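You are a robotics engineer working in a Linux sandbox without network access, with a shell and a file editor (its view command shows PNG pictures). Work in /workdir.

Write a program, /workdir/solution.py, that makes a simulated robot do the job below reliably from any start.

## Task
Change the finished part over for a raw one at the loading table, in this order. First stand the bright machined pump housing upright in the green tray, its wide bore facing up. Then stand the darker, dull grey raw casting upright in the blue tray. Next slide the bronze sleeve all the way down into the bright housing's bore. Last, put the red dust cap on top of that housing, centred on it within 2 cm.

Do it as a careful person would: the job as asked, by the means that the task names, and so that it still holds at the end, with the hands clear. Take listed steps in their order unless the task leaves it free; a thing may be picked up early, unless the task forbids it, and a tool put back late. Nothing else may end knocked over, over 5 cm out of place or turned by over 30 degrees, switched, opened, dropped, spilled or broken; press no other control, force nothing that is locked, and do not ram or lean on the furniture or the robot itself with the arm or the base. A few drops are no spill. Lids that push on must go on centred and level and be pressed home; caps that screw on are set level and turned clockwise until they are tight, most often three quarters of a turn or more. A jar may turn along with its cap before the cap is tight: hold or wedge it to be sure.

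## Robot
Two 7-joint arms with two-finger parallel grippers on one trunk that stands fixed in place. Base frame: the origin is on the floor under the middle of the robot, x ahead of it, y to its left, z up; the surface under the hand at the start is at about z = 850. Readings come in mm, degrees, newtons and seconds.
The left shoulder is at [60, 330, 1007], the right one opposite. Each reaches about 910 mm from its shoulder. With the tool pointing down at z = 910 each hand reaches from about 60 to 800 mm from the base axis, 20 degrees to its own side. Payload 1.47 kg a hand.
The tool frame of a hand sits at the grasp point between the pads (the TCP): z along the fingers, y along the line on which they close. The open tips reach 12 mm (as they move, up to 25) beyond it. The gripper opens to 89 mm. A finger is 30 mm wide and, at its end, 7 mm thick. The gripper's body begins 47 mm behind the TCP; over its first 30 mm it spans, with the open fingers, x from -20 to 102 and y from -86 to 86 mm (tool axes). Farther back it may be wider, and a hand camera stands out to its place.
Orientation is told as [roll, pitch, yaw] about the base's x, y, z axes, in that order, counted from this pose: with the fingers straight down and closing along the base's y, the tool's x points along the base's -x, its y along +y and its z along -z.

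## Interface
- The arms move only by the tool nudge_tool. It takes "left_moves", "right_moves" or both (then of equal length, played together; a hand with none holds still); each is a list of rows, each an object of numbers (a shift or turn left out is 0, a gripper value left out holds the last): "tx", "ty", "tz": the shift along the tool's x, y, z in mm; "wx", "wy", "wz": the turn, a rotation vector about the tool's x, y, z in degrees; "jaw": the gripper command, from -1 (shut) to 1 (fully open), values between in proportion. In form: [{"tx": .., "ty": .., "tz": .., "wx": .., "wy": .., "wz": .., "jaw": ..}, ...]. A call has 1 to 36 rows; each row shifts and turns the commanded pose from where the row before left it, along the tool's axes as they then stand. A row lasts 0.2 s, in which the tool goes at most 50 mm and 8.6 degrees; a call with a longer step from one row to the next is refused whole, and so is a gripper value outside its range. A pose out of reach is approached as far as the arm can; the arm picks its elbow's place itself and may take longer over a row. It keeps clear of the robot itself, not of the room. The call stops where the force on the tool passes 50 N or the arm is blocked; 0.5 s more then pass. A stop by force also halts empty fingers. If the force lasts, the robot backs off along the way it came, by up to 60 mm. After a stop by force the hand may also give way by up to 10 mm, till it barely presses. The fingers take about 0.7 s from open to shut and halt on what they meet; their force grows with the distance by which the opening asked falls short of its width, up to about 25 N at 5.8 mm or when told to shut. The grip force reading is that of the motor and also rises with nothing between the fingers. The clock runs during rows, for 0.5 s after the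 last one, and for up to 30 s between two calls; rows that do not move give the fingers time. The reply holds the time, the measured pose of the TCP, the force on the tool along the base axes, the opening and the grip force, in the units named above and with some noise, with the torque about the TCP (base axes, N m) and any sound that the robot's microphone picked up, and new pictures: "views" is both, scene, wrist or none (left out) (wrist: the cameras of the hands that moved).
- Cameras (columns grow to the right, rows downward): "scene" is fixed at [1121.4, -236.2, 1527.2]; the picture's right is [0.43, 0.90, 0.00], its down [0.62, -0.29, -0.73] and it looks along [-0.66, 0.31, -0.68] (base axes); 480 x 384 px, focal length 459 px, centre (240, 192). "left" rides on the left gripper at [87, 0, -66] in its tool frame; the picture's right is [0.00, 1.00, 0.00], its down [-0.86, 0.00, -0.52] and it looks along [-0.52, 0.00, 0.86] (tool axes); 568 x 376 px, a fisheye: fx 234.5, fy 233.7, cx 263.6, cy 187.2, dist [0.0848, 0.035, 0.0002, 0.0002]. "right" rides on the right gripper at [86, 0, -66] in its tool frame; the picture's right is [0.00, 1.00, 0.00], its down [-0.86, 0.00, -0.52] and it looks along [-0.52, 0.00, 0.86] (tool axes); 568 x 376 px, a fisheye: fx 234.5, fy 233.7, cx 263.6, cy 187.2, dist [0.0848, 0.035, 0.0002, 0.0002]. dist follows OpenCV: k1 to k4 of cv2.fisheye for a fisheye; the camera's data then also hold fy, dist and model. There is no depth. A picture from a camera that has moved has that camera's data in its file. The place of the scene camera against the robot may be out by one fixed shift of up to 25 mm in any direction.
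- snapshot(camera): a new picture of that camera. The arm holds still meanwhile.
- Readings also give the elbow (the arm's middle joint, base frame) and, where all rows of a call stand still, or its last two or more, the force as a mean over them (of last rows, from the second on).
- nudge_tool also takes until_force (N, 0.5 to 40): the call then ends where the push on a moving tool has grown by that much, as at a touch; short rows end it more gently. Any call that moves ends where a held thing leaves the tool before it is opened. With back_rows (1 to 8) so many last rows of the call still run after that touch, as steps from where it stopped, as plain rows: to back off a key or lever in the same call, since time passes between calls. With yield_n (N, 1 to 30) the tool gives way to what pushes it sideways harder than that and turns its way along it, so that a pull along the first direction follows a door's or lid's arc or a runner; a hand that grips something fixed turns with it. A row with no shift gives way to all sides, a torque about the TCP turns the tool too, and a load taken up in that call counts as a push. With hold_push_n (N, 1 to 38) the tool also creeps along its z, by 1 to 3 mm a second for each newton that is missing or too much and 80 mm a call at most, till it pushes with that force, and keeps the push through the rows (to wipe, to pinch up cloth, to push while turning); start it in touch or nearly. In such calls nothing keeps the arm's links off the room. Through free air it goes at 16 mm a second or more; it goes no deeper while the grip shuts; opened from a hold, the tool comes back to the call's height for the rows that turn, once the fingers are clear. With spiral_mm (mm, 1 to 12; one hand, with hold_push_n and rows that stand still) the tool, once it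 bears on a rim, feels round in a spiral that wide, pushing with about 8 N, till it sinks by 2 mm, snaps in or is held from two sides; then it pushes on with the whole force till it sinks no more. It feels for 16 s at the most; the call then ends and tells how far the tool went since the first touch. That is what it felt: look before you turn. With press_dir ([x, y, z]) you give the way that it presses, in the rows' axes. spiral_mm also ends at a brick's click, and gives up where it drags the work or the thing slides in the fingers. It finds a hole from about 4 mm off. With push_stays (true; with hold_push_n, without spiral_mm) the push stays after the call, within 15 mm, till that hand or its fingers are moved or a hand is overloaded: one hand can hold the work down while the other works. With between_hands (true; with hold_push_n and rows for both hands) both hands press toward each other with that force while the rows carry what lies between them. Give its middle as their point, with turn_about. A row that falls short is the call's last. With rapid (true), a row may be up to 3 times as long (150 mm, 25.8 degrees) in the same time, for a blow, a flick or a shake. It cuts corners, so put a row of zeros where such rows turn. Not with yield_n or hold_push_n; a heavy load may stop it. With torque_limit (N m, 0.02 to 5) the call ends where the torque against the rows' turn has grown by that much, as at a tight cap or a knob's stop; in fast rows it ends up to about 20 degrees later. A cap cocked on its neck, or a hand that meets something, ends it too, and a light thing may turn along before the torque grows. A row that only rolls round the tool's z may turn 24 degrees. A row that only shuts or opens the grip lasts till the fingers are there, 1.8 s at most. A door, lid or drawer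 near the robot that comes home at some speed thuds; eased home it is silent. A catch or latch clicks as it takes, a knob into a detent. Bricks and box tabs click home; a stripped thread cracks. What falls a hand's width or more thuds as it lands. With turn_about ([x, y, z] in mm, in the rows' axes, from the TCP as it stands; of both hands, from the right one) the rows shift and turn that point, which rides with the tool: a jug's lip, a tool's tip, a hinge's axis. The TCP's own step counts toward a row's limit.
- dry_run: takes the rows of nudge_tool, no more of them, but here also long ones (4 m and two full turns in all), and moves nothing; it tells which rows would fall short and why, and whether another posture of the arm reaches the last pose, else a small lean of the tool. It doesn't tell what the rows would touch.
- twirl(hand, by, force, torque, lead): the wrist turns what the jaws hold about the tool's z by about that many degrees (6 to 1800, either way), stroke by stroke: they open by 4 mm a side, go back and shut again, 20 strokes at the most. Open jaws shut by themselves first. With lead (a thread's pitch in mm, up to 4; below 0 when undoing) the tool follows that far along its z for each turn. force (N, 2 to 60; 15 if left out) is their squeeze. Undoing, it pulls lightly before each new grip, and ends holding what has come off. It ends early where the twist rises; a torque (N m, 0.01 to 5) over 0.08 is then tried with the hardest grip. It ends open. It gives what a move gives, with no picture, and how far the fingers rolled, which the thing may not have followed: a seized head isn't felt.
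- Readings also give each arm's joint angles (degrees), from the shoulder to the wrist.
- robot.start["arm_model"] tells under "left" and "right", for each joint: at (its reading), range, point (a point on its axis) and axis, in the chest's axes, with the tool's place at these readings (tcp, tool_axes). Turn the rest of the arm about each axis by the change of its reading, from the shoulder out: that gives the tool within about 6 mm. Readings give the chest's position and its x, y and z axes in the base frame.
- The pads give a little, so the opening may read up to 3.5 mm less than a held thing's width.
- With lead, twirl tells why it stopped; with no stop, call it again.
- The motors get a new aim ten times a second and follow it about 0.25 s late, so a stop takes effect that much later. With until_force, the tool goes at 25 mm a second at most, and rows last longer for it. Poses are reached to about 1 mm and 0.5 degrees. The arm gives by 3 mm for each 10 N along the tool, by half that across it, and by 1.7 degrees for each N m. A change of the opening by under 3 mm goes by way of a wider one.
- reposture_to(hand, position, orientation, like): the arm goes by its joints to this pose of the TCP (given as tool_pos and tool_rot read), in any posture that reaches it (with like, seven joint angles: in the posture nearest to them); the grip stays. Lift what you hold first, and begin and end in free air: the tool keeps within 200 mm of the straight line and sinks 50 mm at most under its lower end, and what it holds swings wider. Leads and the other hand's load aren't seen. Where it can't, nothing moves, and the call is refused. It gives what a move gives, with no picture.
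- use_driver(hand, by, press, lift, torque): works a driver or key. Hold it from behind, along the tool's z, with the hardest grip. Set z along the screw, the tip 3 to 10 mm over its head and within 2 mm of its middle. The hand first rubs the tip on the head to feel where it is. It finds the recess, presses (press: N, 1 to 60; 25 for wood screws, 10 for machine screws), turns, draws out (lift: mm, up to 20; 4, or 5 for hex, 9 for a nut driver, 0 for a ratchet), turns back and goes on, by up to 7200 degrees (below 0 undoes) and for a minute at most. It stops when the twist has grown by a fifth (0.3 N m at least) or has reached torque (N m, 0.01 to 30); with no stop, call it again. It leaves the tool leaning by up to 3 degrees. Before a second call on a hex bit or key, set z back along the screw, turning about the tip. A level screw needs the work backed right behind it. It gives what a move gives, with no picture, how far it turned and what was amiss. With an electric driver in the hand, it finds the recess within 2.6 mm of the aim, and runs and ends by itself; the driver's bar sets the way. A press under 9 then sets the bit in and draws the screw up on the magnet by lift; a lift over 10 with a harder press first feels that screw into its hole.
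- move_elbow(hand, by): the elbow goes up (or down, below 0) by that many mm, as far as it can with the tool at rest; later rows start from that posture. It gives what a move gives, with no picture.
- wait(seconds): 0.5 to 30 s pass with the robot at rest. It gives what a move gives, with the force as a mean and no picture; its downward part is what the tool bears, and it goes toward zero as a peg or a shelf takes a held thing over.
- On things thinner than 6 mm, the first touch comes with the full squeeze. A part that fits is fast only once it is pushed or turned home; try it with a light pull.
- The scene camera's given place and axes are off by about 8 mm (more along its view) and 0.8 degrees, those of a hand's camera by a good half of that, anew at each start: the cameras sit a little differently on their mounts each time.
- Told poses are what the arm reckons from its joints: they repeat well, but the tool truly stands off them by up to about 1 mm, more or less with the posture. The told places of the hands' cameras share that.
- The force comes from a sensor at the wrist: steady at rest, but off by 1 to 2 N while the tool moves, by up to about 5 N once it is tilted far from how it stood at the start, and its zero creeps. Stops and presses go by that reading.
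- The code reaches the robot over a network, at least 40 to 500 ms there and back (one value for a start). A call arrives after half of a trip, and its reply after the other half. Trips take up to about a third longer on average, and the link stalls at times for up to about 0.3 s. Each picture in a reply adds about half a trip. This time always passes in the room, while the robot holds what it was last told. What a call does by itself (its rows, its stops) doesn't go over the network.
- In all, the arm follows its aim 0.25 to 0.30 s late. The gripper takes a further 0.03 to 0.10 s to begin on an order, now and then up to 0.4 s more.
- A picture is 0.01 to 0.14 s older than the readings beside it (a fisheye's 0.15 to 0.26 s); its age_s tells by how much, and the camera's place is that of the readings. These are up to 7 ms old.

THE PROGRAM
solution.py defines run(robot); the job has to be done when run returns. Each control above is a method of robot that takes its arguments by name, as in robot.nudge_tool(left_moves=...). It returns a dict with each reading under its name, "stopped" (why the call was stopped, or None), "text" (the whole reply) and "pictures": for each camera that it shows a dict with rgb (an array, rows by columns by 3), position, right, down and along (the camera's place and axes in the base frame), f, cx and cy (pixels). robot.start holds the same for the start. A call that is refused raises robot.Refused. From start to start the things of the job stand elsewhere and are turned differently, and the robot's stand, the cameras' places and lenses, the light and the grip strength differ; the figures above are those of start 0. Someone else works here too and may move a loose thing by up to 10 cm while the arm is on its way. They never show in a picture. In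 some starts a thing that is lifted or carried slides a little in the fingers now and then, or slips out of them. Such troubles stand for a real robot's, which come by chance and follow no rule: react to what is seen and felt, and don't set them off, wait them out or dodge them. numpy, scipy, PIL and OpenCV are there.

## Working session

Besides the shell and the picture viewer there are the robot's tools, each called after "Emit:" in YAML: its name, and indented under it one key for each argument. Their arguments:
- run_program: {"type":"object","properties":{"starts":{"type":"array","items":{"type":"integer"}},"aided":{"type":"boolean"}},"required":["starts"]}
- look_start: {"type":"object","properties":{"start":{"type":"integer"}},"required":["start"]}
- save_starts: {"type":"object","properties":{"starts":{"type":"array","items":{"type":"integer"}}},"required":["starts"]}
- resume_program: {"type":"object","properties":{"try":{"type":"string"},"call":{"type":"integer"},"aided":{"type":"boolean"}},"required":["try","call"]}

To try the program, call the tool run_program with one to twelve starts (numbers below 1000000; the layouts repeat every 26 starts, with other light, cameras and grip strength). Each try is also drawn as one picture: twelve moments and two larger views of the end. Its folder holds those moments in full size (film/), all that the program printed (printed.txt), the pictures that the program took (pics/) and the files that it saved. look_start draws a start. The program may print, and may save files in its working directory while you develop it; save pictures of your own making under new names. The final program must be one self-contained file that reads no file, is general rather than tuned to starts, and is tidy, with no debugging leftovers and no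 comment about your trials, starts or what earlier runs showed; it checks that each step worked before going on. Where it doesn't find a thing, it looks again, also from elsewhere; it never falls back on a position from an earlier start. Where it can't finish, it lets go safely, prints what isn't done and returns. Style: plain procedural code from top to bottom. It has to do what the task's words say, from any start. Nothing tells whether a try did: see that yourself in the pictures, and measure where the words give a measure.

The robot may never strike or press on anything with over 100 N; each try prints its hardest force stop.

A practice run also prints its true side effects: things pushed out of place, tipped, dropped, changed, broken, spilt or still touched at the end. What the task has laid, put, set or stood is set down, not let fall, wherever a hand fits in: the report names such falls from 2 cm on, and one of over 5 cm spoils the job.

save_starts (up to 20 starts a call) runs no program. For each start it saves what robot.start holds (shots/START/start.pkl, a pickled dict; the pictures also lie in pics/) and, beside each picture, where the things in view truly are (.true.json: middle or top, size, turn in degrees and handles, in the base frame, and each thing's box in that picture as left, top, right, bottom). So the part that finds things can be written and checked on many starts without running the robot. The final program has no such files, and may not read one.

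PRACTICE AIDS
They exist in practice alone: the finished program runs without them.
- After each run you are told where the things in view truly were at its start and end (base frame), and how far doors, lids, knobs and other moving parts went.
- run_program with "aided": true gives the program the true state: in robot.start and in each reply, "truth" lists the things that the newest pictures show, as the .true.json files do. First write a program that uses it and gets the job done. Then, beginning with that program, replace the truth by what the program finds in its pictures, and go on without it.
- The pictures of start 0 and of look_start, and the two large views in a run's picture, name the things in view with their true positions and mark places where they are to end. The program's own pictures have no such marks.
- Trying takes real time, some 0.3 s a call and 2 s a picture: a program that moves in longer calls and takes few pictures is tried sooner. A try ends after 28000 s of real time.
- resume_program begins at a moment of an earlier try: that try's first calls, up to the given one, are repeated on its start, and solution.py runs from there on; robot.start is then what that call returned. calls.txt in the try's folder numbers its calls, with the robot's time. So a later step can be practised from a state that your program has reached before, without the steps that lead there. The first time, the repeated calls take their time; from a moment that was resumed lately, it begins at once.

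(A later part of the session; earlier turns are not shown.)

Emit:
run_program:
  starts: [4,7,14,19,21,22,118,119,126,132,139,142]
  aided: true

```text
start 4: the program ran to its end; ended at 419 s after 157 calls; force stops 0; side effects: none; picture: runs/041_start4/film.png
truly, at the start (base frame, mm): machined pump housing middle [650.0, -186.0, 898.0], turned -90.0 degrees; green parts tray top [736.0, 110.0, 854.0], turned -90.0 degrees; raw casting middle [663.0, 179.0, 898.0], turned -90.0 degrees; bronze sleeve middle [375.0, -72.0, 877.0], turned 110.0 degrees; dust cap middle [457.0, 206.0, 866.0], turned -100.0 degrees; sponge middle [430.0, 400.0, 866.0]
truly, at the end (base frame, mm): machined pump housing middle [673.0, 43.0, 898.0], turned 165.0 degrees; green parts tray top [736.0, 110.0, 854.0], turned -90.0 degrees; raw casting middle [661.0, -191.0, 898.0], turned -93.0 degrees; blue parts tray top [693.0, -225.0, 854.0], turned -90.0 degrees; bronze sleeve middle [673.0, 40.0, 917.0], turned 110.0 degrees; No 1 housing's bore top [673.0, 40.0, 888.0], turned 159.0 degrees; dust cap middle [674.0, 41.0, 960.0], turned -27.0 degrees; chip brush middle [450.0, 550.0, 859.0], turned -90.0 degrees; sponge middle [430.0, 400.0, 866.0]; right table drawer middle [482.0, -460.0, 726.0], slid to 0.0 (shut 0.0, open 320.0)
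truly, parts that move: left table drawer slides from 0 (shut) to 320 (open) mm: 0 at the start, 0 to 0 on the way, 0 at the end; right table drawer slides from 0 (shut) to 320 (open) mm: 0 at the start, 0 to 0 on the way, 0 at the end
Done.

start 7: the program ran to its end; ended at 417 s after 144 calls; force stops 0; side effects: none; picture: runs/041_start7/film.png
truly, at the start (base frame, mm): machined pump housing middle [494.0, -128.0, 898.0], turned -90.0 degrees; green parts tray top [580.0, 168.0, 854.0], turned -90.0 degrees; raw casting middle [507.0, 237.0, 898.0], turned -90.0 degrees; bronze sleeve middle [332.0, -134.0, 877.0], turned -21.0 degrees; dust cap middle [335.0, 117.0, 866.0], turned 74.0 degrees; sponge middle [380.0, 350.0, 866.0]; parts tray middle [537.0, -167.0, 867.0], turned -90.0 degrees; parts tray middle [580.0, 168.0, 867.0], turned -90.0 degrees; left table drawer middle [432.0, 140.0, 726.0], slid to 0.0 (shut 0.0, open 320.0); chip brush middle [400.0, 500.0, 859.0], turned -90.0 degrees
truly, at the end (base frame, mm): machined pump housing middle [625.0, 116.0, 898.0], turned -90.0 degrees; green parts tray top [580.0, 168.0, 854.0], turned -90.0 degrees; raw casting middle [505.0, -133.0, 898.0], turned -90.0 degrees; blue parts tray top [537.0, -167.0, 854.0], turned -90.0 degrees; bronze sleeve middle [628.0, 117.0, 917.0], turned -21.0 degrees; No 1 housing's bore top [628.0, 117.0, 888.0], turned -96.0 degrees; dust cap middle [627.0, 117.0, 960.0], turned 114.0 degrees; chip brush middle [400.0, 500.0, 859.0], turned -90.0 degrees; sponge middle [380.0, 350.0, 866.0]; pin gauge middle [615.0, -568.0, 893.0], turned -90.0 degrees; pin gauge middle [615.0, -600.0, 893.0], turned -90.0 degrees; pin gauge middle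 [615.0, -632.0, 893.0], turned -90.0 degrees; pin gauge middle [615.0, -664.0, 893.0], turned -90.0 degrees; pin gauge middle [615.0, -696.0, 893.0], turned -90.0 degrees; hex key middle [600.0, -442.0, 852.0], turned -78.0 degrees; pin gauge block middle [615.0, -632.0, 865.0], turned -90.0 degrees
truly, parts that move: left table drawer slides from 0 (shut) to 320 (open) mm: 0 at the start, 0 to 0 on the way, 0 at the end
The cap slipped on the way.
Done.

start 14: the program ran to its end; ended at 351 s after 127 calls; force stops 0; side effects: none; picture: runs/041_start14/film.png
truly, at the start (base frame, mm): machined pump housing middle [494.0, -101.0, 898.0], turned -90.0 degrees; green parts tray top [580.0, 195.0, 854.0], turned -90.0 degrees; raw casting middle [507.0, 264.0, 898.0], turned -90.0 degrees; blue parts tray top [537.0, -140.0, 854.0], turned -90.0 degrees; bronze sleeve middle [327.0, 2.0, 877.0], turned 25.0 degrees; dust cap middle [362.0, 221.0, 866.0], turned 119.0 degrees; parts tray middle [537.0, -140.0, 867.0], turned -90.0 degrees; sponge middle [380.0, 350.0, 866.0]; parts tray middle [580.0, 195.0, 867.0], turned -90.0 degrees; left table drawer middle [432.0, 140.0, 726.0], slid to 0.0 (shut 0.0, open 320.0); chip brush middle [400.0, 500.0, 859.0], turned -90.0 degrees
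truly, at the end (base frame, mm): machined pump housing middle [625.0, 142.0, 898.0], turned -91.0 degrees; green parts tray top [580.0, 195.0, 854.0], turned -90.0 degrees; raw casting middle [535.0, -105.0, 898.0], turned -91.0 degrees; blue parts tray top [537.0, -140.0, 854.0], turned -90.0 degrees; bronze sleeve middle [628.0, 143.0, 917.0], turned 24.0 degrees; No 1 housing's bore top [628.0, 143.0, 888.0], turned -97.0 degrees; dust cap middle [628.0, 143.0, 960.0], turned 133.0 degrees; chip brush middle [400.0, 500.0, 859.0], turned -90.0 degrees; sponge middle [380.0, 350.0, 866.0]; pin gauge middle [615.0, -573.0, 893.0], turned -90.0 degrees; pin gauge middle [615.0, -541.0, 893.0], turned -90.0 degrees; pin gauge middle [615.0, -605.0, 893.0], turned -90.0 degrees; pin gauge middle [615.0, -637.0, 893.0], turned -90.0 degrees; pin gauge block middle [615.0, -605.0, 865.0], turned -90.0 degrees; right table drawer middle [432.0, -510.0, 726.0], slid to 0.0 (shut 0.0, open 320.0); hex key middle [600.0, -415.0, 852.0], turned -78.0 degrees
truly, parts that move: left table drawer slides from 0 (shut) to 320 (open) mm: 0 at the start, 0 to 0 on the way, 0 at the end; right table drawer slides from 0 (shut) to 320 (open) mm: 0 at the start, 0 to 0 on the way, 0 at the end
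Done.

start 19: the program ran to its end; ended at 447 s after 178 calls; force stops 0; side effects: none; picture: runs/041_start19/film.png
truly, at the start (base frame, mm): machined pump housing middle [544.0, -157.0, 898.0], turned -90.0 degrees; green parts tray top [630.0, 139.0, 854.0], turned -90.0 degrees; raw casting middle [557.0, 208.0, 898.0], turned -90.0 degrees; blue parts tray top [587.0, -196.0, 854.0], turned -90.0 degrees; bronze sleeve middle [377.0, -192.0, 877.0], turned -113.0 degrees; dust cap middle [409.0, 105.0, 866.0], turned -40.0 degrees; parts tray middle [587.0, -196.0, 867.0], turned -90.0 degrees; parts tray middle [630.0, 139.0, 867.0], turned -90.0 degrees
truly, at the end (base frame, mm): machined pump housing middle [674.0, 87.0, 898.0], turned -121.0 degrees; green parts tray top [630.0, 139.0, 854.0], turned -90.0 degrees; raw casting middle [539.0, -145.0, 898.0], turned -51.0 degrees; blue parts tray top [587.0, -196.0, 854.0], turned -90.0 degrees; bronze sleeve middle [676.0, 87.0, 917.0], turned -143.0 degrees; No 1 housing's bore top [676.0, 87.0, 888.0], turned -127.0 degrees; dust cap middle [677.0, 87.0, 960.0], turned -40.0 degrees; chip brush middle [450.0, 550.0, 859.0], turned -90.0 degrees; sponge middle [430.0, 400.0, 866.0]; pin gauge middle [665.0, -597.0, 893.0], turned -90.0 degrees; pin gauge middle [665.0, -629.0, 893.0], turned -90.0 degrees; pin gauge middle [665.0, -661.0, 893.0], turned -90.0 degrees; hex key middle [650.0, -471.0, 852.0], turned -78.0 degrees; right table drawer middle [482.0, -460.0, 726.0], slid to 0.0 (shut 0.0, open 320.0)
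truly, parts that move: right table drawer slides from 0 (shut) to 320 (open) mm: 0 at the start, 0 to 0 on the way, 0 at the end; left table drawer slides from 0 (shut) to 320 (open) mm: 0 at the start, 0 to 0 on the way, 0 at the end
Done.

start 21: the program ran to its end; ended at 371 s after 132 calls; force stops 0; side effects: none; picture: runs/041_start21/film.png
truly, at the start (base frame, mm): machined pump housing middle [460.0, -236.0, 898.0], turned -90.0 degrees; green parts tray top [546.0, 60.0, 854.0], turned -90.0 degrees; raw casting middle [473.0, 129.0, 898.0], turned -90.0 degrees; blue parts tray top [503.0, -275.0, 854.0], turned -90.0 degrees; bronze sleeve middle [321.0, -191.0, 877.0], turned -90.0 degrees; dust cap middle [326.0, 162.0, 866.0], turned 47.0 degrees; parts tray middle [503.0, -275.0, 867.0], turned -90.0 degrees; parts tray middle [546.0, 60.0, 867.0], turned -90.0 degrees; sponge middle [380.0, 350.0, 866.0]
truly, at the end (base frame, mm): machined pump housing middle [591.0, 5.0, 898.0], turned -106.0 degrees; green parts tray top [546.0, 60.0, 854.0], turned -90.0 degrees; raw casting middle [470.0, -239.0, 898.0], turned -121.0 degrees; blue parts tray top [503.0, -275.0, 854.0], turned -90.0 degrees; bronze sleeve middle [594.0, 5.0, 917.0], turned -74.0 degrees; No 1 housing's bore top [594.0, 5.0, 888.0], turned -112.0 degrees; dust cap middle [595.0, 5.0, 960.0], turned 46.0 degrees; chip brush middle [400.0, 500.0, 859.0], turned -90.0 degrees; sponge middle [380.0, 350.0, 866.0]; hex key middle [566.0, -550.0, 852.0], turned -78.0 degrees; pin gauge middle [581.0, -676.0, 893.0], turned -90.0 degrees; pin gauge middle [581.0, -708.0, 893.0], turned -90.0 degrees; right table drawer middle [432.0, -510.0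, 726.0], slid to 0.0 (shut 0.0, open 320.0); pin gauge block middle [581.0, -740.0, 865.0], turned -90.0 degrees; tool holder middle [330.0, -955.0, 937.0], turned -90.0 degrees; parts tray middle [503.0, -275.0, 867.0], turned -90.0 degrees
truly, parts that move: right table drawer slides from 0 (shut) to 320 (open) mm: 0 at the start, 0 to 0 on the way, 0 at the end; left table drawer slides from 0 (shut) to 320 (open) mm: 0 at the start, 0 to 0 on the way, 0 at the end
Done.

start 22: the program ran to its end; ended at 464 s after 168 calls; force stops 0; side effects: none; picture: runs/041_start22/film.png
truly, at the start (base frame, mm): machined pump housing middle [594.0, -38.0, 898.0], turned -90.0 degrees; green parts tray top [680.0, 258.0, 854.0], turned -90.0 degrees; raw casting middle [607.0, 327.0, 898.0], turned -90.0 degrees; bronze sleeve middle [433.0, 37.0, 877.0], turned -13.0 degrees; dust cap middle [430.0, 258.0, 866.0], turned 112.0 degrees; sponge middle [480.0, 400.0, 866.0]; parts tray middle [637.0, -77.0, 867.0], turned -90.0 degrees
truly, at the end (base frame, mm): machined pump housing middle [677.0, 204.0, 898.0], turned -76.0 degrees; green parts tray top [680.0, 258.0, 854.0], turned -90.0 degrees; raw casting middle [587.0, -26.0, 898.0], turned -91.0 degrees; blue parts tray top [637.0, -77.0, 854.0], turned -90.0 degrees; bronze sleeve middle [679.0, 206.0, 917.0], turned -14.0 degrees; No 1 housing's bore top [679.0, 206.0, 888.0], turned -82.0 degrees; dust cap middle [679.0, 206.0, 960.0], turned 108.0 degrees; chip brush middle [500.0, 550.0, 859.0], turned -90.0 degrees; sponge middle [480.0, 400.0, 866.0]; tool holder middle [430.0, -905.0, 937.0], turned -90.0 degrees
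truly, parts that move: left table drawer slides from 0 (shut) to 320 (open) mm: 0 at the start, 0 to 0 on the way, 0 at the end
Done.

start 118: the program ran to its end; ended at 590 s after 204 calls; force stops 0; side effects: none; picture: runs/041_start118/film.png
truly, at the start (base frame, mm): machined pump housing middle [494.0, -101.0, 898.0], turned -90.0 degrees; green parts tray top [580.0, 195.0, 854.0], turned -90.0 degrees; raw casting middle [507.0, 264.0, 898.0], turned -90.0 degrees; bronze sleeve middle [327.0, 2.0, 877.0], turned 25.0 degrees; dust cap middle [362.0, 221.0, 866.0], turned 119.0 degrees; parts tray middle [537.0, -140.0, 867.0], turned -90.0 degrees; sponge middle [380.0, 350.0, 866.0]; parts tray middle [580.0, 195.0, 867.0], turned -90.0 degrees; chip brush middle [400.0, 500.0, 859.0], turned -90.0 degrees; left table drawer middle [432.0, 140.0, 726.0], slid to 0.0 (shut 0.0, open 320.0)
truly, at the end (base frame, mm): machined pump housing middle [564.0, 166.0, 898.0], turned -90.0 degrees; green parts tray top [580.0, 195.0, 854.0], turned -90.0 degrees; raw casting middle [535.0, -105.0, 898.0], turned -91.0 degrees; blue parts tray top [537.0, -140.0, 854.0], turned -90.0 degrees; bronze sleeve middle [660.0, 141.0, 891.0], turned 56.0 degrees; No 1 housing's bore top [566.0, 167.0, 888.0], turned -96.0 degrees; dust cap middle [362.0, 221.0, 866.0], turned 119.0 degrees; chip brush middle [400.0, 500.0, 859.0], turned -90.0 degrees; sponge middle [380.0, 350.0, 866.0]; pin gauge middle [615.0, -573.0, 893.0], turned -90.0 degrees; pin gauge middle [615.0, -541.0, 893.0], turned -90.0 degrees; pin gauge middle [615.0, -605.0, 893.0], turned -90.0 degrees; pin gauge middle [615.0, -637.0, 893.0], turned -90.0 degrees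; pin gauge middle [615.0, -669.0, 893.0], turned -90.0 degrees; pin gauge block middle [615.0, -605.0, 865.0], turned -90.0 degrees; right table drawer middle [432.0, -510.0, 726.0], slid to 0.0 (shut 0.0, open 320.0)
truly, parts that move: left table drawer slides from 0 (shut) to 320 (open) mm: 0 at the start, 0 to 0 on the way, 0 at the end; right table drawer slides from 0 (shut) to 320 (open) mm: 0 at the start, 0 to 0 on the way, 0 at the end
The sleeve is not to be found.
Not done: the sleeve in the bore; the cap on the housing; the last check that the casting is still in its tray

start 119: the program ran to its end; ended at 403 s after 154 calls; force stops 0; side effects: none; picture: runs/041_start119/film.png
truly, at the start (base frame, mm): machined pump housing middle [543.0, -186.0, 898.0], turned -90.0 degrees; green parts tray top [629.0, 110.0, 854.0], turned -90.0 degrees; raw casting middle [556.0, 179.0, 898.0], turned -90.0 degrees; blue parts tray top [586.0, -225.0, 854.0], turned -90.0 degrees; bronze sleeve middle [336.0, -356.0, 877.0], turned -82.0 degrees; dust cap middle [419.0, 265.0, 866.0], turned -166.0 degrees; parts tray middle [586.0, -225.0, 867.0], turned -90.0 degrees; parts tray middle [629.0, 110.0, 867.0], turned -90.0 degrees; sponge middle [380.0, 400.0, 866.0]; left table drawer middle [432.0, 190.0, 726.0], slid to 0.0 (shut 0.0, open 320.0)
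truly, at the end (base frame, mm): machined pump housing middle [627.0, 62.0, 898.0], turned 179.0 degrees; raw casting middle [540.0, -175.0, 898.0], turned -24.0 degrees; blue parts tray top [586.0, -225.0, 854.0], turned -90.0 degrees; bronze sleeve middle [628.0, 59.0, 917.0], turned -127.0 degrees; No 1 housing's bore top [628.0, 59.0, 888.0], turned 173.0 degrees; dust cap middle [627.0, 59.0, 960.0], turned 166.0 degrees; chip brush middle [400.0, 550.0, 859.0], turned -90.0 degrees; sponge middle [380.0, 400.0, 866.0]; tool holder middle [330.0, -905.0, 937.0], turned -90.0 degrees; right table drawer middle [432.0, -460.0, 726.0], slid to 0.0 (shut 0.0, open 320.0); tool holder rack middle [435.0, -905.0, 881.0], turned 0.0 degrees; hex key middle [649.0, -500.0, 852.0], turned -78.0 degrees
truly, parts that move: left table drawer slides from 0 (shut) to 320 (open) mm: 0 at the start, 0 to 0 on the way, 0 at the end; right table drawer slides from 0 (shut) to 320 (open) mm: 0 at the start, 0 to 0 on the way, 0 at the end
The casting slipped on the way.
Done.

start 126: the program ran to its end; ended at 380 s after 147 calls; force stops 0; side effects: none; picture: runs/041_start126/film.png
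truly, at the start (base frame, mm): machined pump housing middle [594.0, -38.0, 898.0], turned -90.0 degrees; green parts tray top [680.0, 258.0, 854.0], turned -90.0 degrees; raw casting middle [607.0, 327.0, 898.0], turned -90.0 degrees; blue parts tray top [637.0, -77.0, 854.0], turned -90.0 degrees; bronze sleeve middle [433.0, 37.0, 877.0], turned -13.0 degrees; dust cap middle [430.0, 258.0, 866.0], turned 112.0 degrees; sponge middle [480.0, 400.0, 866.0]; parts tray middle [680.0, 258.0, 867.0], turned -90.0 degrees; parts tray middle [637.0, -77.0, 867.0], turned -90.0 degrees; chip brush middle [500.0, 550.0, 859.0], turned -90.0 degrees
truly, at the end (base frame, mm): machined pump housing middle [678.0, 204.0, 898.0], turned -75.0 degrees; raw casting middle [588.0, -25.0, 898.0], turned -91.0 degrees; blue parts tray top [637.0, -77.0, 854.0], turned -90.0 degrees; bronze sleeve middle [680.0, 206.0, 917.0], turned -14.0 degrees; No 1 housing's bore top [680.0, 206.0, 888.0], turned -81.0 degrees; dust cap middle [680.0, 206.0, 960.0], turned 140.0 degrees; chip brush middle [500.0, 550.0, 859.0], turned -90.0 degrees; sponge middle [480.0, 400.0, 866.0]
truly, parts that move: left table drawer slides from 0 (shut) to 320 (open) mm: 0 at the start, 0 to 0 on the way, 0 at the end
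Done.

start 132: the program ran to its end; ended at 371 s after 136 calls; force stops 0; side effects: none; picture: runs/041_start132/film.png
truly, at the start (base frame, mm): machined pump housing middle [494.0, -236.0, 898.0], turned -90.0 degrees; green parts tray top [580.0, 60.0, 854.0], turned -90.0 degrees; raw casting middle [507.0, 129.0, 898.0], turned -90.0 degrees; blue parts tray top [537.0, -275.0, 854.0], turned -90.0 degrees; bronze sleeve middle [324.0, -320.0, 877.0], turned 18.0 degrees; No 1 housing's bore top [497.0, -235.0, 888.0], turned -96.0 degrees; dust cap middle [340.0, -38.0, 866.0], turned 18.0 degrees; parts tray middle [580.0, 60.0, 867.0], turned -90.0 degrees; parts tray middle [537.0, -275.0, 867.0], turned -90.0 degrees; left table drawer middle [432.0, 190.0, 726.0], slid to 0.0 (shut 0.0, open 320.0); sponge middle [380.0, 400.0, 866.0]; right table drawer middle [432.0, -460.0, 726.0], slid to 0.0 (shut 0.0, open 320.0); hex key middle [600.0, -550.0, 852.0], turned -78.0 degrees
truly, at the end (base frame, mm): machined pump housing middle [609.0, 8.0, 898.0], turned -122.0 degrees; green parts tray top [580.0, 60.0, 854.0], turned -90.0 degrees; raw casting middle [504.0, -243.0, 898.0], turned -120.0 degrees; blue parts tray top [537.0, -275.0, 854.0], turned -90.0 degrees; bronze sleeve middle [611.0, 8.0, 917.0], turned 33.0 degrees; No 1 housing's bore top [611.0, 8.0, 888.0], turned -128.0 degrees; dust cap middle [611.0, 7.0, 960.0], turned 16.0 degrees; chip brush middle [400.0, 550.0, 859.0], turned -90.0 degrees; sponge middle [380.0, 400.0, 866.0]; tool holder middle [330.0, -905.0, 937.0], turned -90.0 degrees; hex key middle [600.0, -550.0, 852.0], turned -78.0 degrees; right table drawer middle [432.0,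 -460.0, 726.0], slid to 0.0 (shut 0.0, open 320.0); tool holder rack middle [435.0, -905.0, 881.0], turned 0.0 degrees; pin gauge block middle [615.0, -740.0, 865.0], turned -90.0 degrees
truly, parts that move: left table drawer slides from 0 (shut) to 320 (open) mm: 0 at the start, 0 to 0 on the way, 0 at the end; right table drawer slides from 0 (shut) to 320 (open) mm: 0 at the start, 0 to 0 on the way, 0 at the end
Done.

start 139: the program ran to its end; ended at 357 s after 129 calls; force stops 0; side effects: none; picture: runs/041_start139/film.png
truly, at the start (base frame, mm): machined pump housing middle [544.0, -158.0, 898.0], turned -90.0 degrees; green parts tray top [630.0, 138.0, 854.0], turned -90.0 degrees; raw casting middle [557.0, 207.0, 898.0], turned -90.0 degrees; blue parts tray top [587.0, -197.0, 854.0], turned -90.0 degrees; bronze sleeve middle [376.0, -176.0, 877.0], turned 43.0 degrees; No 1 housing's bore top [547.0, -157.0, 888.0], turned -96.0 degrees; dust cap middle [397.0, 117.0, 866.0], turned -53.0 degrees; parts tray middle [630.0, 138.0, 867.0], turned -90.0 degrees; parts tray middle [587.0, -197.0, 867.0], turned -90.0 degrees; sponge middle [430.0, 400.0, 866.0]; left table drawer middle [482.0, 190.0, 726.0], slid to 0.0 (shut 0.0, open 320.0)
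truly, at the end (base frame, mm): machined pump housing middle [676.0, 85.0, 898.0], turned -121.0 degrees; green parts tray top [630.0, 138.0, 854.0], turned -90.0 degrees; raw casting middle [538.0, -147.0, 898.0], turned -47.0 degrees; blue parts tray top [587.0, -197.0, 854.0], turned -90.0 degrees; bronze sleeve middle [679.0, 85.0, 917.0], turned 30.0 degrees; No 1 housing's bore top [679.0, 85.0, 888.0], turned -127.0 degrees; dust cap middle [679.0, 85.0, 960.0], turned -24.0 degrees; chip brush middle [450.0, 550.0, 859.0], turned -90.0 degrees; sponge middle [430.0, 400.0, 866.0]; hex key middle [650.0, -472.0, 852.0], turned -78.0 degrees; right table drawer middle [482.0, -460.0, 726.0], slid to 0.0 (shut 0.0, open 320.0)
truly, parts that move: left table drawer slides from 0 (shut) to 320 (open) mm: 0 at the start, 0 to 0 on the way, 0 at the end; right table drawer slides from 0 (shut) to 320 (open) mm: 0 at the start, 0 to 0 on the way, 0 at the end
Done.

start 142: the program ran to its end; ended at 321 s after 122 calls; force stops 0; side effects: none; picture: runs/041_start142/film.png
truly, at the start (base frame, mm): machined pump housing middle [544.0, -128.0, 898.0], turned -90.0 degrees; green parts tray top [630.0, 168.0, 854.0], turned -90.0 degrees; raw casting middle [557.0, 237.0, 898.0], turned -90.0 degrees; blue parts tray top [587.0, -167.0, 854.0], turned -90.0 degrees; bronze sleeve middle [366.0, 73.0, 877.0], turned -10.0 degrees; dust cap middle [394.0, 234.0, 866.0], turned -14.0 degrees; sponge middle [430.0, 400.0, 866.0]; parts tray middle [630.0, 168.0, 867.0], turned -90.0 degrees; parts tray middle [587.0, -167.0, 867.0], turned -90.0 degrees; left table drawer middle [482.0, 190.0, 726.0], slid to 0.0 (shut 0.0,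 open 320.0)
truly, at the end (base frame, mm): machined pump housing middle [675.0, 117.0, 898.0], turned -136.0 degrees; green parts tray top [630.0, 168.0, 854.0], turned -90.0 degrees; raw casting middle [539.0, -114.0, 898.0], turned -75.0 degrees; blue parts tray top [587.0, -167.0, 854.0], turned -90.0 degrees; bronze sleeve middle [678.0, 116.0, 917.0], turned -10.0 degrees; No 1 housing's bore top [678.0, 116.0, 888.0], turned -142.0 degrees; dust cap middle [677.0, 116.0, 960.0], turned -12.0 degrees; chip brush middle [450.0, 550.0, 859.0], turned -90.0 degrees; sponge middle [430.0, 400.0, 866.0]; pin gauge middle [665.0, -568.0, 893.0], turned -90.0 degrees; pin gauge middle [665.0, -600.0, 893.0], turned -90.0 degrees; right table drawer middle [482.0, -460.0, 726.0], slid to 0.0 (shut 0.0, open 320.0)
truly, parts that move: left table drawer slides from 0 (shut) to 320 (open) mm: 0 at the start, 0 to 0 on the way, 0 at the end; right table drawer slides from 0 (shut) to 320 (open) mm: 0 at the start, 0 to 0 on the way, 0 at the end
Done.
```

```bash
cd /workdir; ls; ls dev; ls runs | tail -15; ls runs/041_start118; cat runs/041_start118/printed.txt
```

```text
__pycache__
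dev
dev_bak1
dev_bak2
dev_bak3
pics
runs
shots
solution.py
start0
a.png
build.sh
cam.py
cs.py
cw.py
ds.pkl
ds.py
e1.py
e2.py
e3.py
e4.py
e5.py
e6.py
ed.py
ev.pkl
ev.py
ev2.py
ev3.pkl
ev3.py
final.sh
final_v2.py
fv.py
j4.py
j5.py
kin.py
layouts.pkl
lib.py
lint.py
m142.png
m_left_0.png
m_left_1.png
m_left_2.png
m_right_0.png
m_right_1.png
m_right_2.png
m_scene_0.png
m_scene_1.png
m_scene_2.png
mk.py
mont.py
mounts.pkl
old_task.py
p_collect.py
p_fall.py
p_find.py
p_head.py
p_log.py
p_move.py
p_plan.py
p_see.py
p_task.py
sh.py
sl.py
sm.py
st.py
summ.py
t1.py
t2.py
t3.py
t4.py
t5.py
t6.py
t7.py
t8.py
t_fall.py
tplan.py
tr.py
tv.py
x_abc.py
x_drop.py
x_fall.py
x_hard.py
x_inject.py
x_ins.py
x_mid.py
x_park.py
x_peck.py
x_press.py
x_probe.py
x_read.py
x_ref.py
x_rock.py
x_steps.py
x_tilt.py
039_start20
040_start1
040_start20
041_start118
041_start119
041_start126
041_start132
041_start139
041_start14
041_start142
041_start19
041_start21
041_start22
041_start4
041_start7
calls.txt
film
film.png
mount.pkl
pics
printed.txt
solution.py
trace.txt
v003.pkl
v006.pkl
v009.pkl
v011.pkl
v013.pkl
v015.pkl
v017.pkl
v019.pkl
v022.pkl
v024.pkl
v026.pkl
v028.pkl
v030.pkl
v032.pkl
v035.pkl
v038.pkl
v042.pkl
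v044.pkl
v050.pkl
v052.pkl
v055.pkl
v058.pkl
v060.pkl
v064.pkl
v066.pkl
v073.pkl
v075.pkl
v078.pkl
v080.pkl
v084.pkl
v086.pkl
v089.pkl
v114.pkl
v119.pkl
v124.pkl
v129.pkl
v134.pkl
v136.pkl
v138.pkl
v140.pkl
v142.pkl
v144.pkl
v146.pkl
v148.pkl
v152.pkl
v154.pkl
v157.pkl
v163.pkl
v165.pkl
v167.pkl
v169.pkl
v171.pkl
v173.pkl
v175.pkl
v177.pkl
v179.pkl
v182.pkl
v185.pkl
v188.pkl
v191.pkl
v194.pkl
v197.pkl
v200.pkl
v203.pkl
The sleeve is not to be found.
Not done: the sleeve in the bore; the cap on the housing; the last check that the casting is still in its tray
```

```bash
cd /workdir/dev; wc -l p_*.py; cat p_head.py p_move.py
```

```text
   19 p_collect.py
   57 p_fall.py
  177 p_find.py
   82 p_head.py
   34 p_log.py
  198 p_move.py
  196 p_plan.py
  381 p_see.py
  425 p_task.py
 1569 total
"""Change the finished pump housing over for a raw casting, then fit its sleeve and dust cap.

Lengths are in mm, angles in degrees, forces in N, all in the base frame unless said otherwise.
A hand's attitude is (heading, lean, roll): the heading is where the tool's x axis (the camera's
side) points, the lean tips the fingers toward that side, and the roll is about that axis.
"""
import cv2
import numpy as np
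from scipy.optimize import least_squares
from scipy.spatial.transform import Rotation

STEPS = ('the housing in the green tray', 'the casting in the blue tray', 'the sleeve in the bore',
         'the cap on the housing', 'the last check that the casting is still in its tray')

TABLE = 850.0
TRAY_FLOOR = TABLE + 4
TRAY_RIM = TABLE + 35
TRAY_HALF = np.array([142.5, 150.0])
TRAY_WALL = 8.0

# rim: height of the round face that is looked for; circles: radii of its edges;
# spread: radius that holds the whole thing, bosses included; jaw: the opening to take it with;
# width: where it is gripped; gap: how high it is carried over things, which is least for the
# heavy parts, whose slides are felt at once.
THINGS = {
    'housing': dict(rim=88.0, height=88.0, circles=(37.1, 47.5), spread=65.0, jaw=50.0, width=14.0, gap=14.0),
    'casting': dict(rim=88.0, height=88.0, circles=(33.9, 47.4), spread=65.0, jaw=50.0, width=17.0, gap=14.0),
    'sleeve': dict(rim=54.0, height=54.0, circles=(32.7, 37.0), spread=37.0, jaw=89.0, width=74.0, gap=22.0),
    'cap': dict(rim=13.7, height=32.0, circles=(44.0,), spread=44.0, jaw=50.0, width=6.0, gap=22.0),
}
TWIN = {'housing': 'casting', 'casting': 'housing'}
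LUGS = np.array([35.0, 120.0, 208.0, 240.0, 305.0])
# Bearings round a housing or casting at which no boss is in the outer finger's way, with a
# cost for the narrow gaps.
WALLS = ((51.0, 0.0), (321.0, 0.0), (132.0, 15.0), (232.0, 20.0))
WORK_MIDDLE = np.array([560.0, 0.0])
WORK_HALF = 520.0

LOOKOUTS = (((520, -130), 0), ((520, 130), 0), ((430, -300), 60), ((430, 300), -60),
            ((700, -100), 0), ((700, 200), 0), ((380, -20), -90), ((380, 20), 90))
ENTRY_TILT = 10.0
ATTEMPTS = 9

SHOULDER = {'left': np.array([60.0, 330.0, 1007.0]), 'right': np.array([60.0, -330.0, 1007.0])}
STRETCH = 643.0
PARKED_JOINTS = {'left': [-33, -28, -8, 118, -4, 90, 4], 'right': [-7, -32, -26, 117, -14, 92, 15]}
OTHER = {'left': 'right', 'right': 'left'}
CAMERA = np.array([86.3, 0.0, -65.7])
SIGHT = np.array([-0.45, 0.0, 0.893])
UP = np.array([0.0, 0.0, 1.0])


def wrap(angle):
    return (angle + 180.0) % 360.0 - 180.0


def unit(angle):
    angle = np.radians(angle)
    return np.stack([np.cos(angle), np.sin(angle), np.zeros_like(angle)], -1)


def bearing(vector):
    return np.degrees(np.arctan2(vector[1], vector[0]))


def flat(vector):
    return float(np.hypot(vector[0], vector[1]))


def at_height(point, z):
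    return np.array([point[0], point[1], z], float)


def turned(rotation_vector):
    return Rotation.from_rotvec(rotation_vector, degrees=True).as_matrix()


def upright_frame(axis):
    """The smallest turn that brings the vertical onto this axis."""
    across = np.cross(UP, axis)
    sine = np.linalg.norm(across)
    return turned(across / max(sine, 1e-9) * np.degrees(np.arctan2(sine, axis[2])))


# ---------------------------------------------------------------- arms

def axes_of(attitude):
    heading, lean, roll = attitude
    return Rotation.from_euler('ZYX', [heading, -lean, roll], degrees=True).as_matrix() @ np.diag([1.0, -1, -1])


def attitude_of(axes):
    heading, pitch, roll = Rotation.from_matrix(axes @ np.diag([1.0, -1, -1])).as_euler('ZYX', degrees=True)
    return np.array([heading, -pitch, roll])


def reading(cell, hand, name):
    return np.array(cell['reply'][hand + '_' + name], float)


def pose_in(reply, hand):
    turn = Rotation.from_euler('xyz', reply[hand + '_tool_rot'], degrees=True).as_matrix()
    return np.array(reply[hand + '_tool_pos'], float), turn @ np.diag([-1.0, 1, -1])


def tool(cell, hand):
    """The TCP and the tool's axes as last read."""
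    return pose_in(cell['reply'], hand)


def outward(hand, point):
    """Bearing of a point from a shoulder: the heading at which the wrist is in mid travel."""
    return bearing(point - SHOULDER[hand])


def heading_for(hand, tcp, axes):
    """The heading counted so that a turn between two poses keeps the wrist off its stops."""
    return outward(hand, tcp) + wrap(bearing(axes[:, 0]) - outward(hand, tcp))


def wrist_from_shoulder(hand, tcp, axes):
    """The way from the shoulder to the wrist, whose joint stands off the tool's axis toward the shoulder."""
    along = axes[:, 2]
    flange = tcp - 247.0 * along - SHOULDER[hand]
    offset = flange - (flange @ along) * along
    return flange - 76.0 * offset / np.linalg.norm(offset)


def reach_to_spare(hand, tcp, axes):
    """How far a pose lies inside the arm's easy range; below 0 it is out of it."""
    wrist = wrist_from_shoulder(hand, tcp, axes)
    stretch = np.linalg.norm(wrist)
    twist = abs(wrap(bearing(axes[:, 0]) - bearing(wrist)))
    return min(STRETCH - stretch, stretch - 200.0, 4 * (150.0 - twist))


def drawn_in(hand, tcp, axes):
    """The TCP drawn level toward the shoulder as far as it takes to keep the elbow bent.

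    An elbow that is pulled straight may go over and jam on its stop.
    """
    wrist = wrist_from_shoulder(hand, tcp, axes)
    excess = flat(wrist) - np.sqrt(max(STRETCH ** 2 - wrist[2] ** 2, 0.0))
    return tcp - max(excess, 0.0) * unit(bearing(wrist))


def nudge(cell, hand, rows, **options):
    """Play rows of any number; gives why they were stopped, or None."""
    for first in range(0, len(rows), 36):
        cell['reply'] = cell['robot'].nudge_tool(**{hand + '_moves': rows[first:first + 36]}, **options)
        if cell['reply']['stopped']:
            return cell['reply']['stopped']
    return None


def row_of(axes, shift=np.zeros(3), turn=np.zeros(3)):
    """The row that makes a shift and a turn, both given in the base frame, for a tool with these axes."""
    return dict(zip(('tx', 'ty', 'tz', 'wx', 'wy', 'wz'), map(float, [*(axes.T @ shift), *(axes.T @ turn)])))


def move(cell, hand, poses, pace=40.0, jaw=None, **options):
    """Go through (tcp, axes) poses at pace mm a row, with a soft start and end."""
    knots = []
    for tcp, axes in [tool(cell, hand)] + list(poses):
        knots.append([*tcp, heading_for(hand, tcp, axes), *attitude_of(axes)[1:]])
    knots = np.vstack([knots[0]] + [np.linspace(here, there, 9)[1:] for here, there in zip(knots, knots[1:])])
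    for knot in knots[1:]:
        knot[:3] = drawn_in(hand, knot[:3], axes_of(knot[3:]))
    legs = np.diff(knots, axis=0)
    durations = np.maximum(np.linalg.norm(legs[:, :3], axis=1) / pace, np.abs(legs[:, 3:]).sum(1) / 8.0)
    times = np.append(0.0, np.cumsum(durations + 1e-6))
    speeds = np.ones(int(np.ceil(times[-1])))
    if len(speeds) > 2 and 'until_force' not in options:
        speeds = np.concatenate([[0.3, 0.7], speeds[2:], [0.7, 0.3]])
    ticks = np.append(0.0, np.cumsum(speeds)) * times[-1] / speeds.sum()
    track = np.array([np.interp(ticks, times, column) for column in knots.T]).T
    rows = []
    for here, there in zip(track, track[1:]):
        axes = axes_of(here[3:])
        turn = Rotation.from_matrix(axes_of(there[3:]) @ axes.T).as_rotvec(degrees=True)
        rows.append(row_of(axes, (there - here)[:3], turn))
    if jaw is not None:
        rows[0]['jaw'] = jaw_for(jaw)
    return nudge(cell, hand, rows, **options)


def rise(cell, hand, by, pace=25.0):
    tcp, axes = tool(cell, hand)
    return move(cell, hand, [(tcp + by * UP, axes)], pace)


def jaw_for(opening):
    return float(np.clip(opening / 44.5 - 1.0, -1.0, 1.0))


def set_jaw(cell, hand, opening):
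    """Open or shut the fingers; gives the opening at which they came to rest."""
    nudge(cell, hand, [{'jaw': jaw_for(opening)}, {'tz': 0.0}])
    return float(reading(cell, hand, 'opening'))


def tip_drop(axes, opening):
    """How far the lowest corner of the fingertips is below the TCP."""
    return -tip_reach(opening) * axes[2, 2] + 15 * abs(axes[2, 0]) + (opening / 2 + 7) * abs(axes[2, 1])


def top_of(name, thing):
    return thing['centre'][2] - THINGS[name]['rim'] + THINGS[name]['height'] + 48 * flat(thing['axis'])


def clear_height(cell):
    """Height of the TCP at which the fingers pass over everything on the table."""
    return 42.0 + max([TRAY_FLOOR + THINGS['housing']['height']]
                      + [top_of(name, thing) for name, thing in cell['things'].items()])


def travel(cell, hand, tcp, axes, jaw=None):
    """Take an empty hand to a pose over the table once the other one is out of its way."""
    if not park(cell, OTHER[hand]):
        raise RuntimeError('the %s arm does not get out of the way' % OTHER[hand])
    go_over(cell, hand, tcp, axes, jaw)


def go_over(cell, hand, tcp, axes, jaw=None):
    """Go to a pose by way of a height that clears everything on the table."""
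    now, now_axes = tool(cell, hand)
    clear = clear_height(cell)
    poses = [(at_height(now, max(now[2], clear)), now_axes), (at_height(tcp, max(tcp[2], clear)), axes), (tcp, axes)]
    stopped = move(cell, hand, poses, jaw=jaw)
    if stopped:
        print('%s arm: %s' % (hand, stopped))
        rise(cell, hand, 30.0)


def park(cell, hand):
    """Put a hand beside its shoulder, off the table and out of the other's way; tells whether it is there."""
    heading = 45.0 * np.sign(SHOULDER[hand][1])
    tcp = at_height(SHOULDER[hand] + 330 * unit(heading), TABLE + 270)
    if np.linalg.norm(tool(cell, hand)[0] - tcp) > 40:
        go_over(cell, hand, tcp, axes_of([heading, 0, 0]))
    if np.linalg.norm(tool(cell, hand)[0] - tcp) > 40:
        rise(cell, hand, 50.0)
        try:
            cell['reply'] = cell['robot'].reposture_to(hand=hand, position=tcp.tolist(), like=PARKED_JOINTS[hand],
                                                       orientation=[0.0, 0.0, float(wrap(heading + 180.0))])
        except cell['robot'].Refused as refusal:
            print('%s arm: %s' % (hand, refusal))
    return np.linalg.norm(tool(cell, hand)[0] - tcp) <= 40


def view_in(cell, reply, hand):
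    """A hand camera's picture in a reply, with all that is needed to measure in it."""
    picture = reply['pictures'][hand]
    tcp, axes = pose_in(reply, hand)
    image = white_balanced(picture['rgb'])
    view = dict(hand=hand, image=image, smooth=cv2.GaussianBlur(image, (0, 0), 0.7),
                dist=list(picture['dist']), centre=np.array([picture['cx'], picture['cy']]),
                focal=np.array([picture['f'], picture['fy']]),
                told=(tcp + axes @ CAMERA, np.array([picture[k] for k in ('right', 'down', 'along')]).T))
    view = mounted(view, cell['mount'].get(hand, np.zeros(6)))
    view['free'] = free_pixels(view, tcp, axes, reply[hand + '_opening'])
    return view


def look(cell, hand):
    nudge(cell, hand, [{'tz': 0.0}], views='wrist')
    return view_in(cell, cell['reply'], hand)


def look_at(cell, hand, target, distance, swing=0.0, leans=(25, 15, 33, 0, 42), aside=0.0):
    """A view of the target from about that distance, or None where the arm cannot get there."""
    for lean in leans:
        axes = axes_of([outward(hand, target) + swing, lean, 0])
        tcp = target - axes @ (CAMERA + distance * SIGHT + [0, aside, 0])
        sight = axes @ SIGHT
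        tcp += sight * max(clear_height(cell) - tcp[2], 0.0) / sight[2]
        if reach_to_spare(hand, tcp, axes) > 5:
            travel(cell, hand, tcp, axes, jaw=89.0)
            return look(cell, hand)
    return None
```

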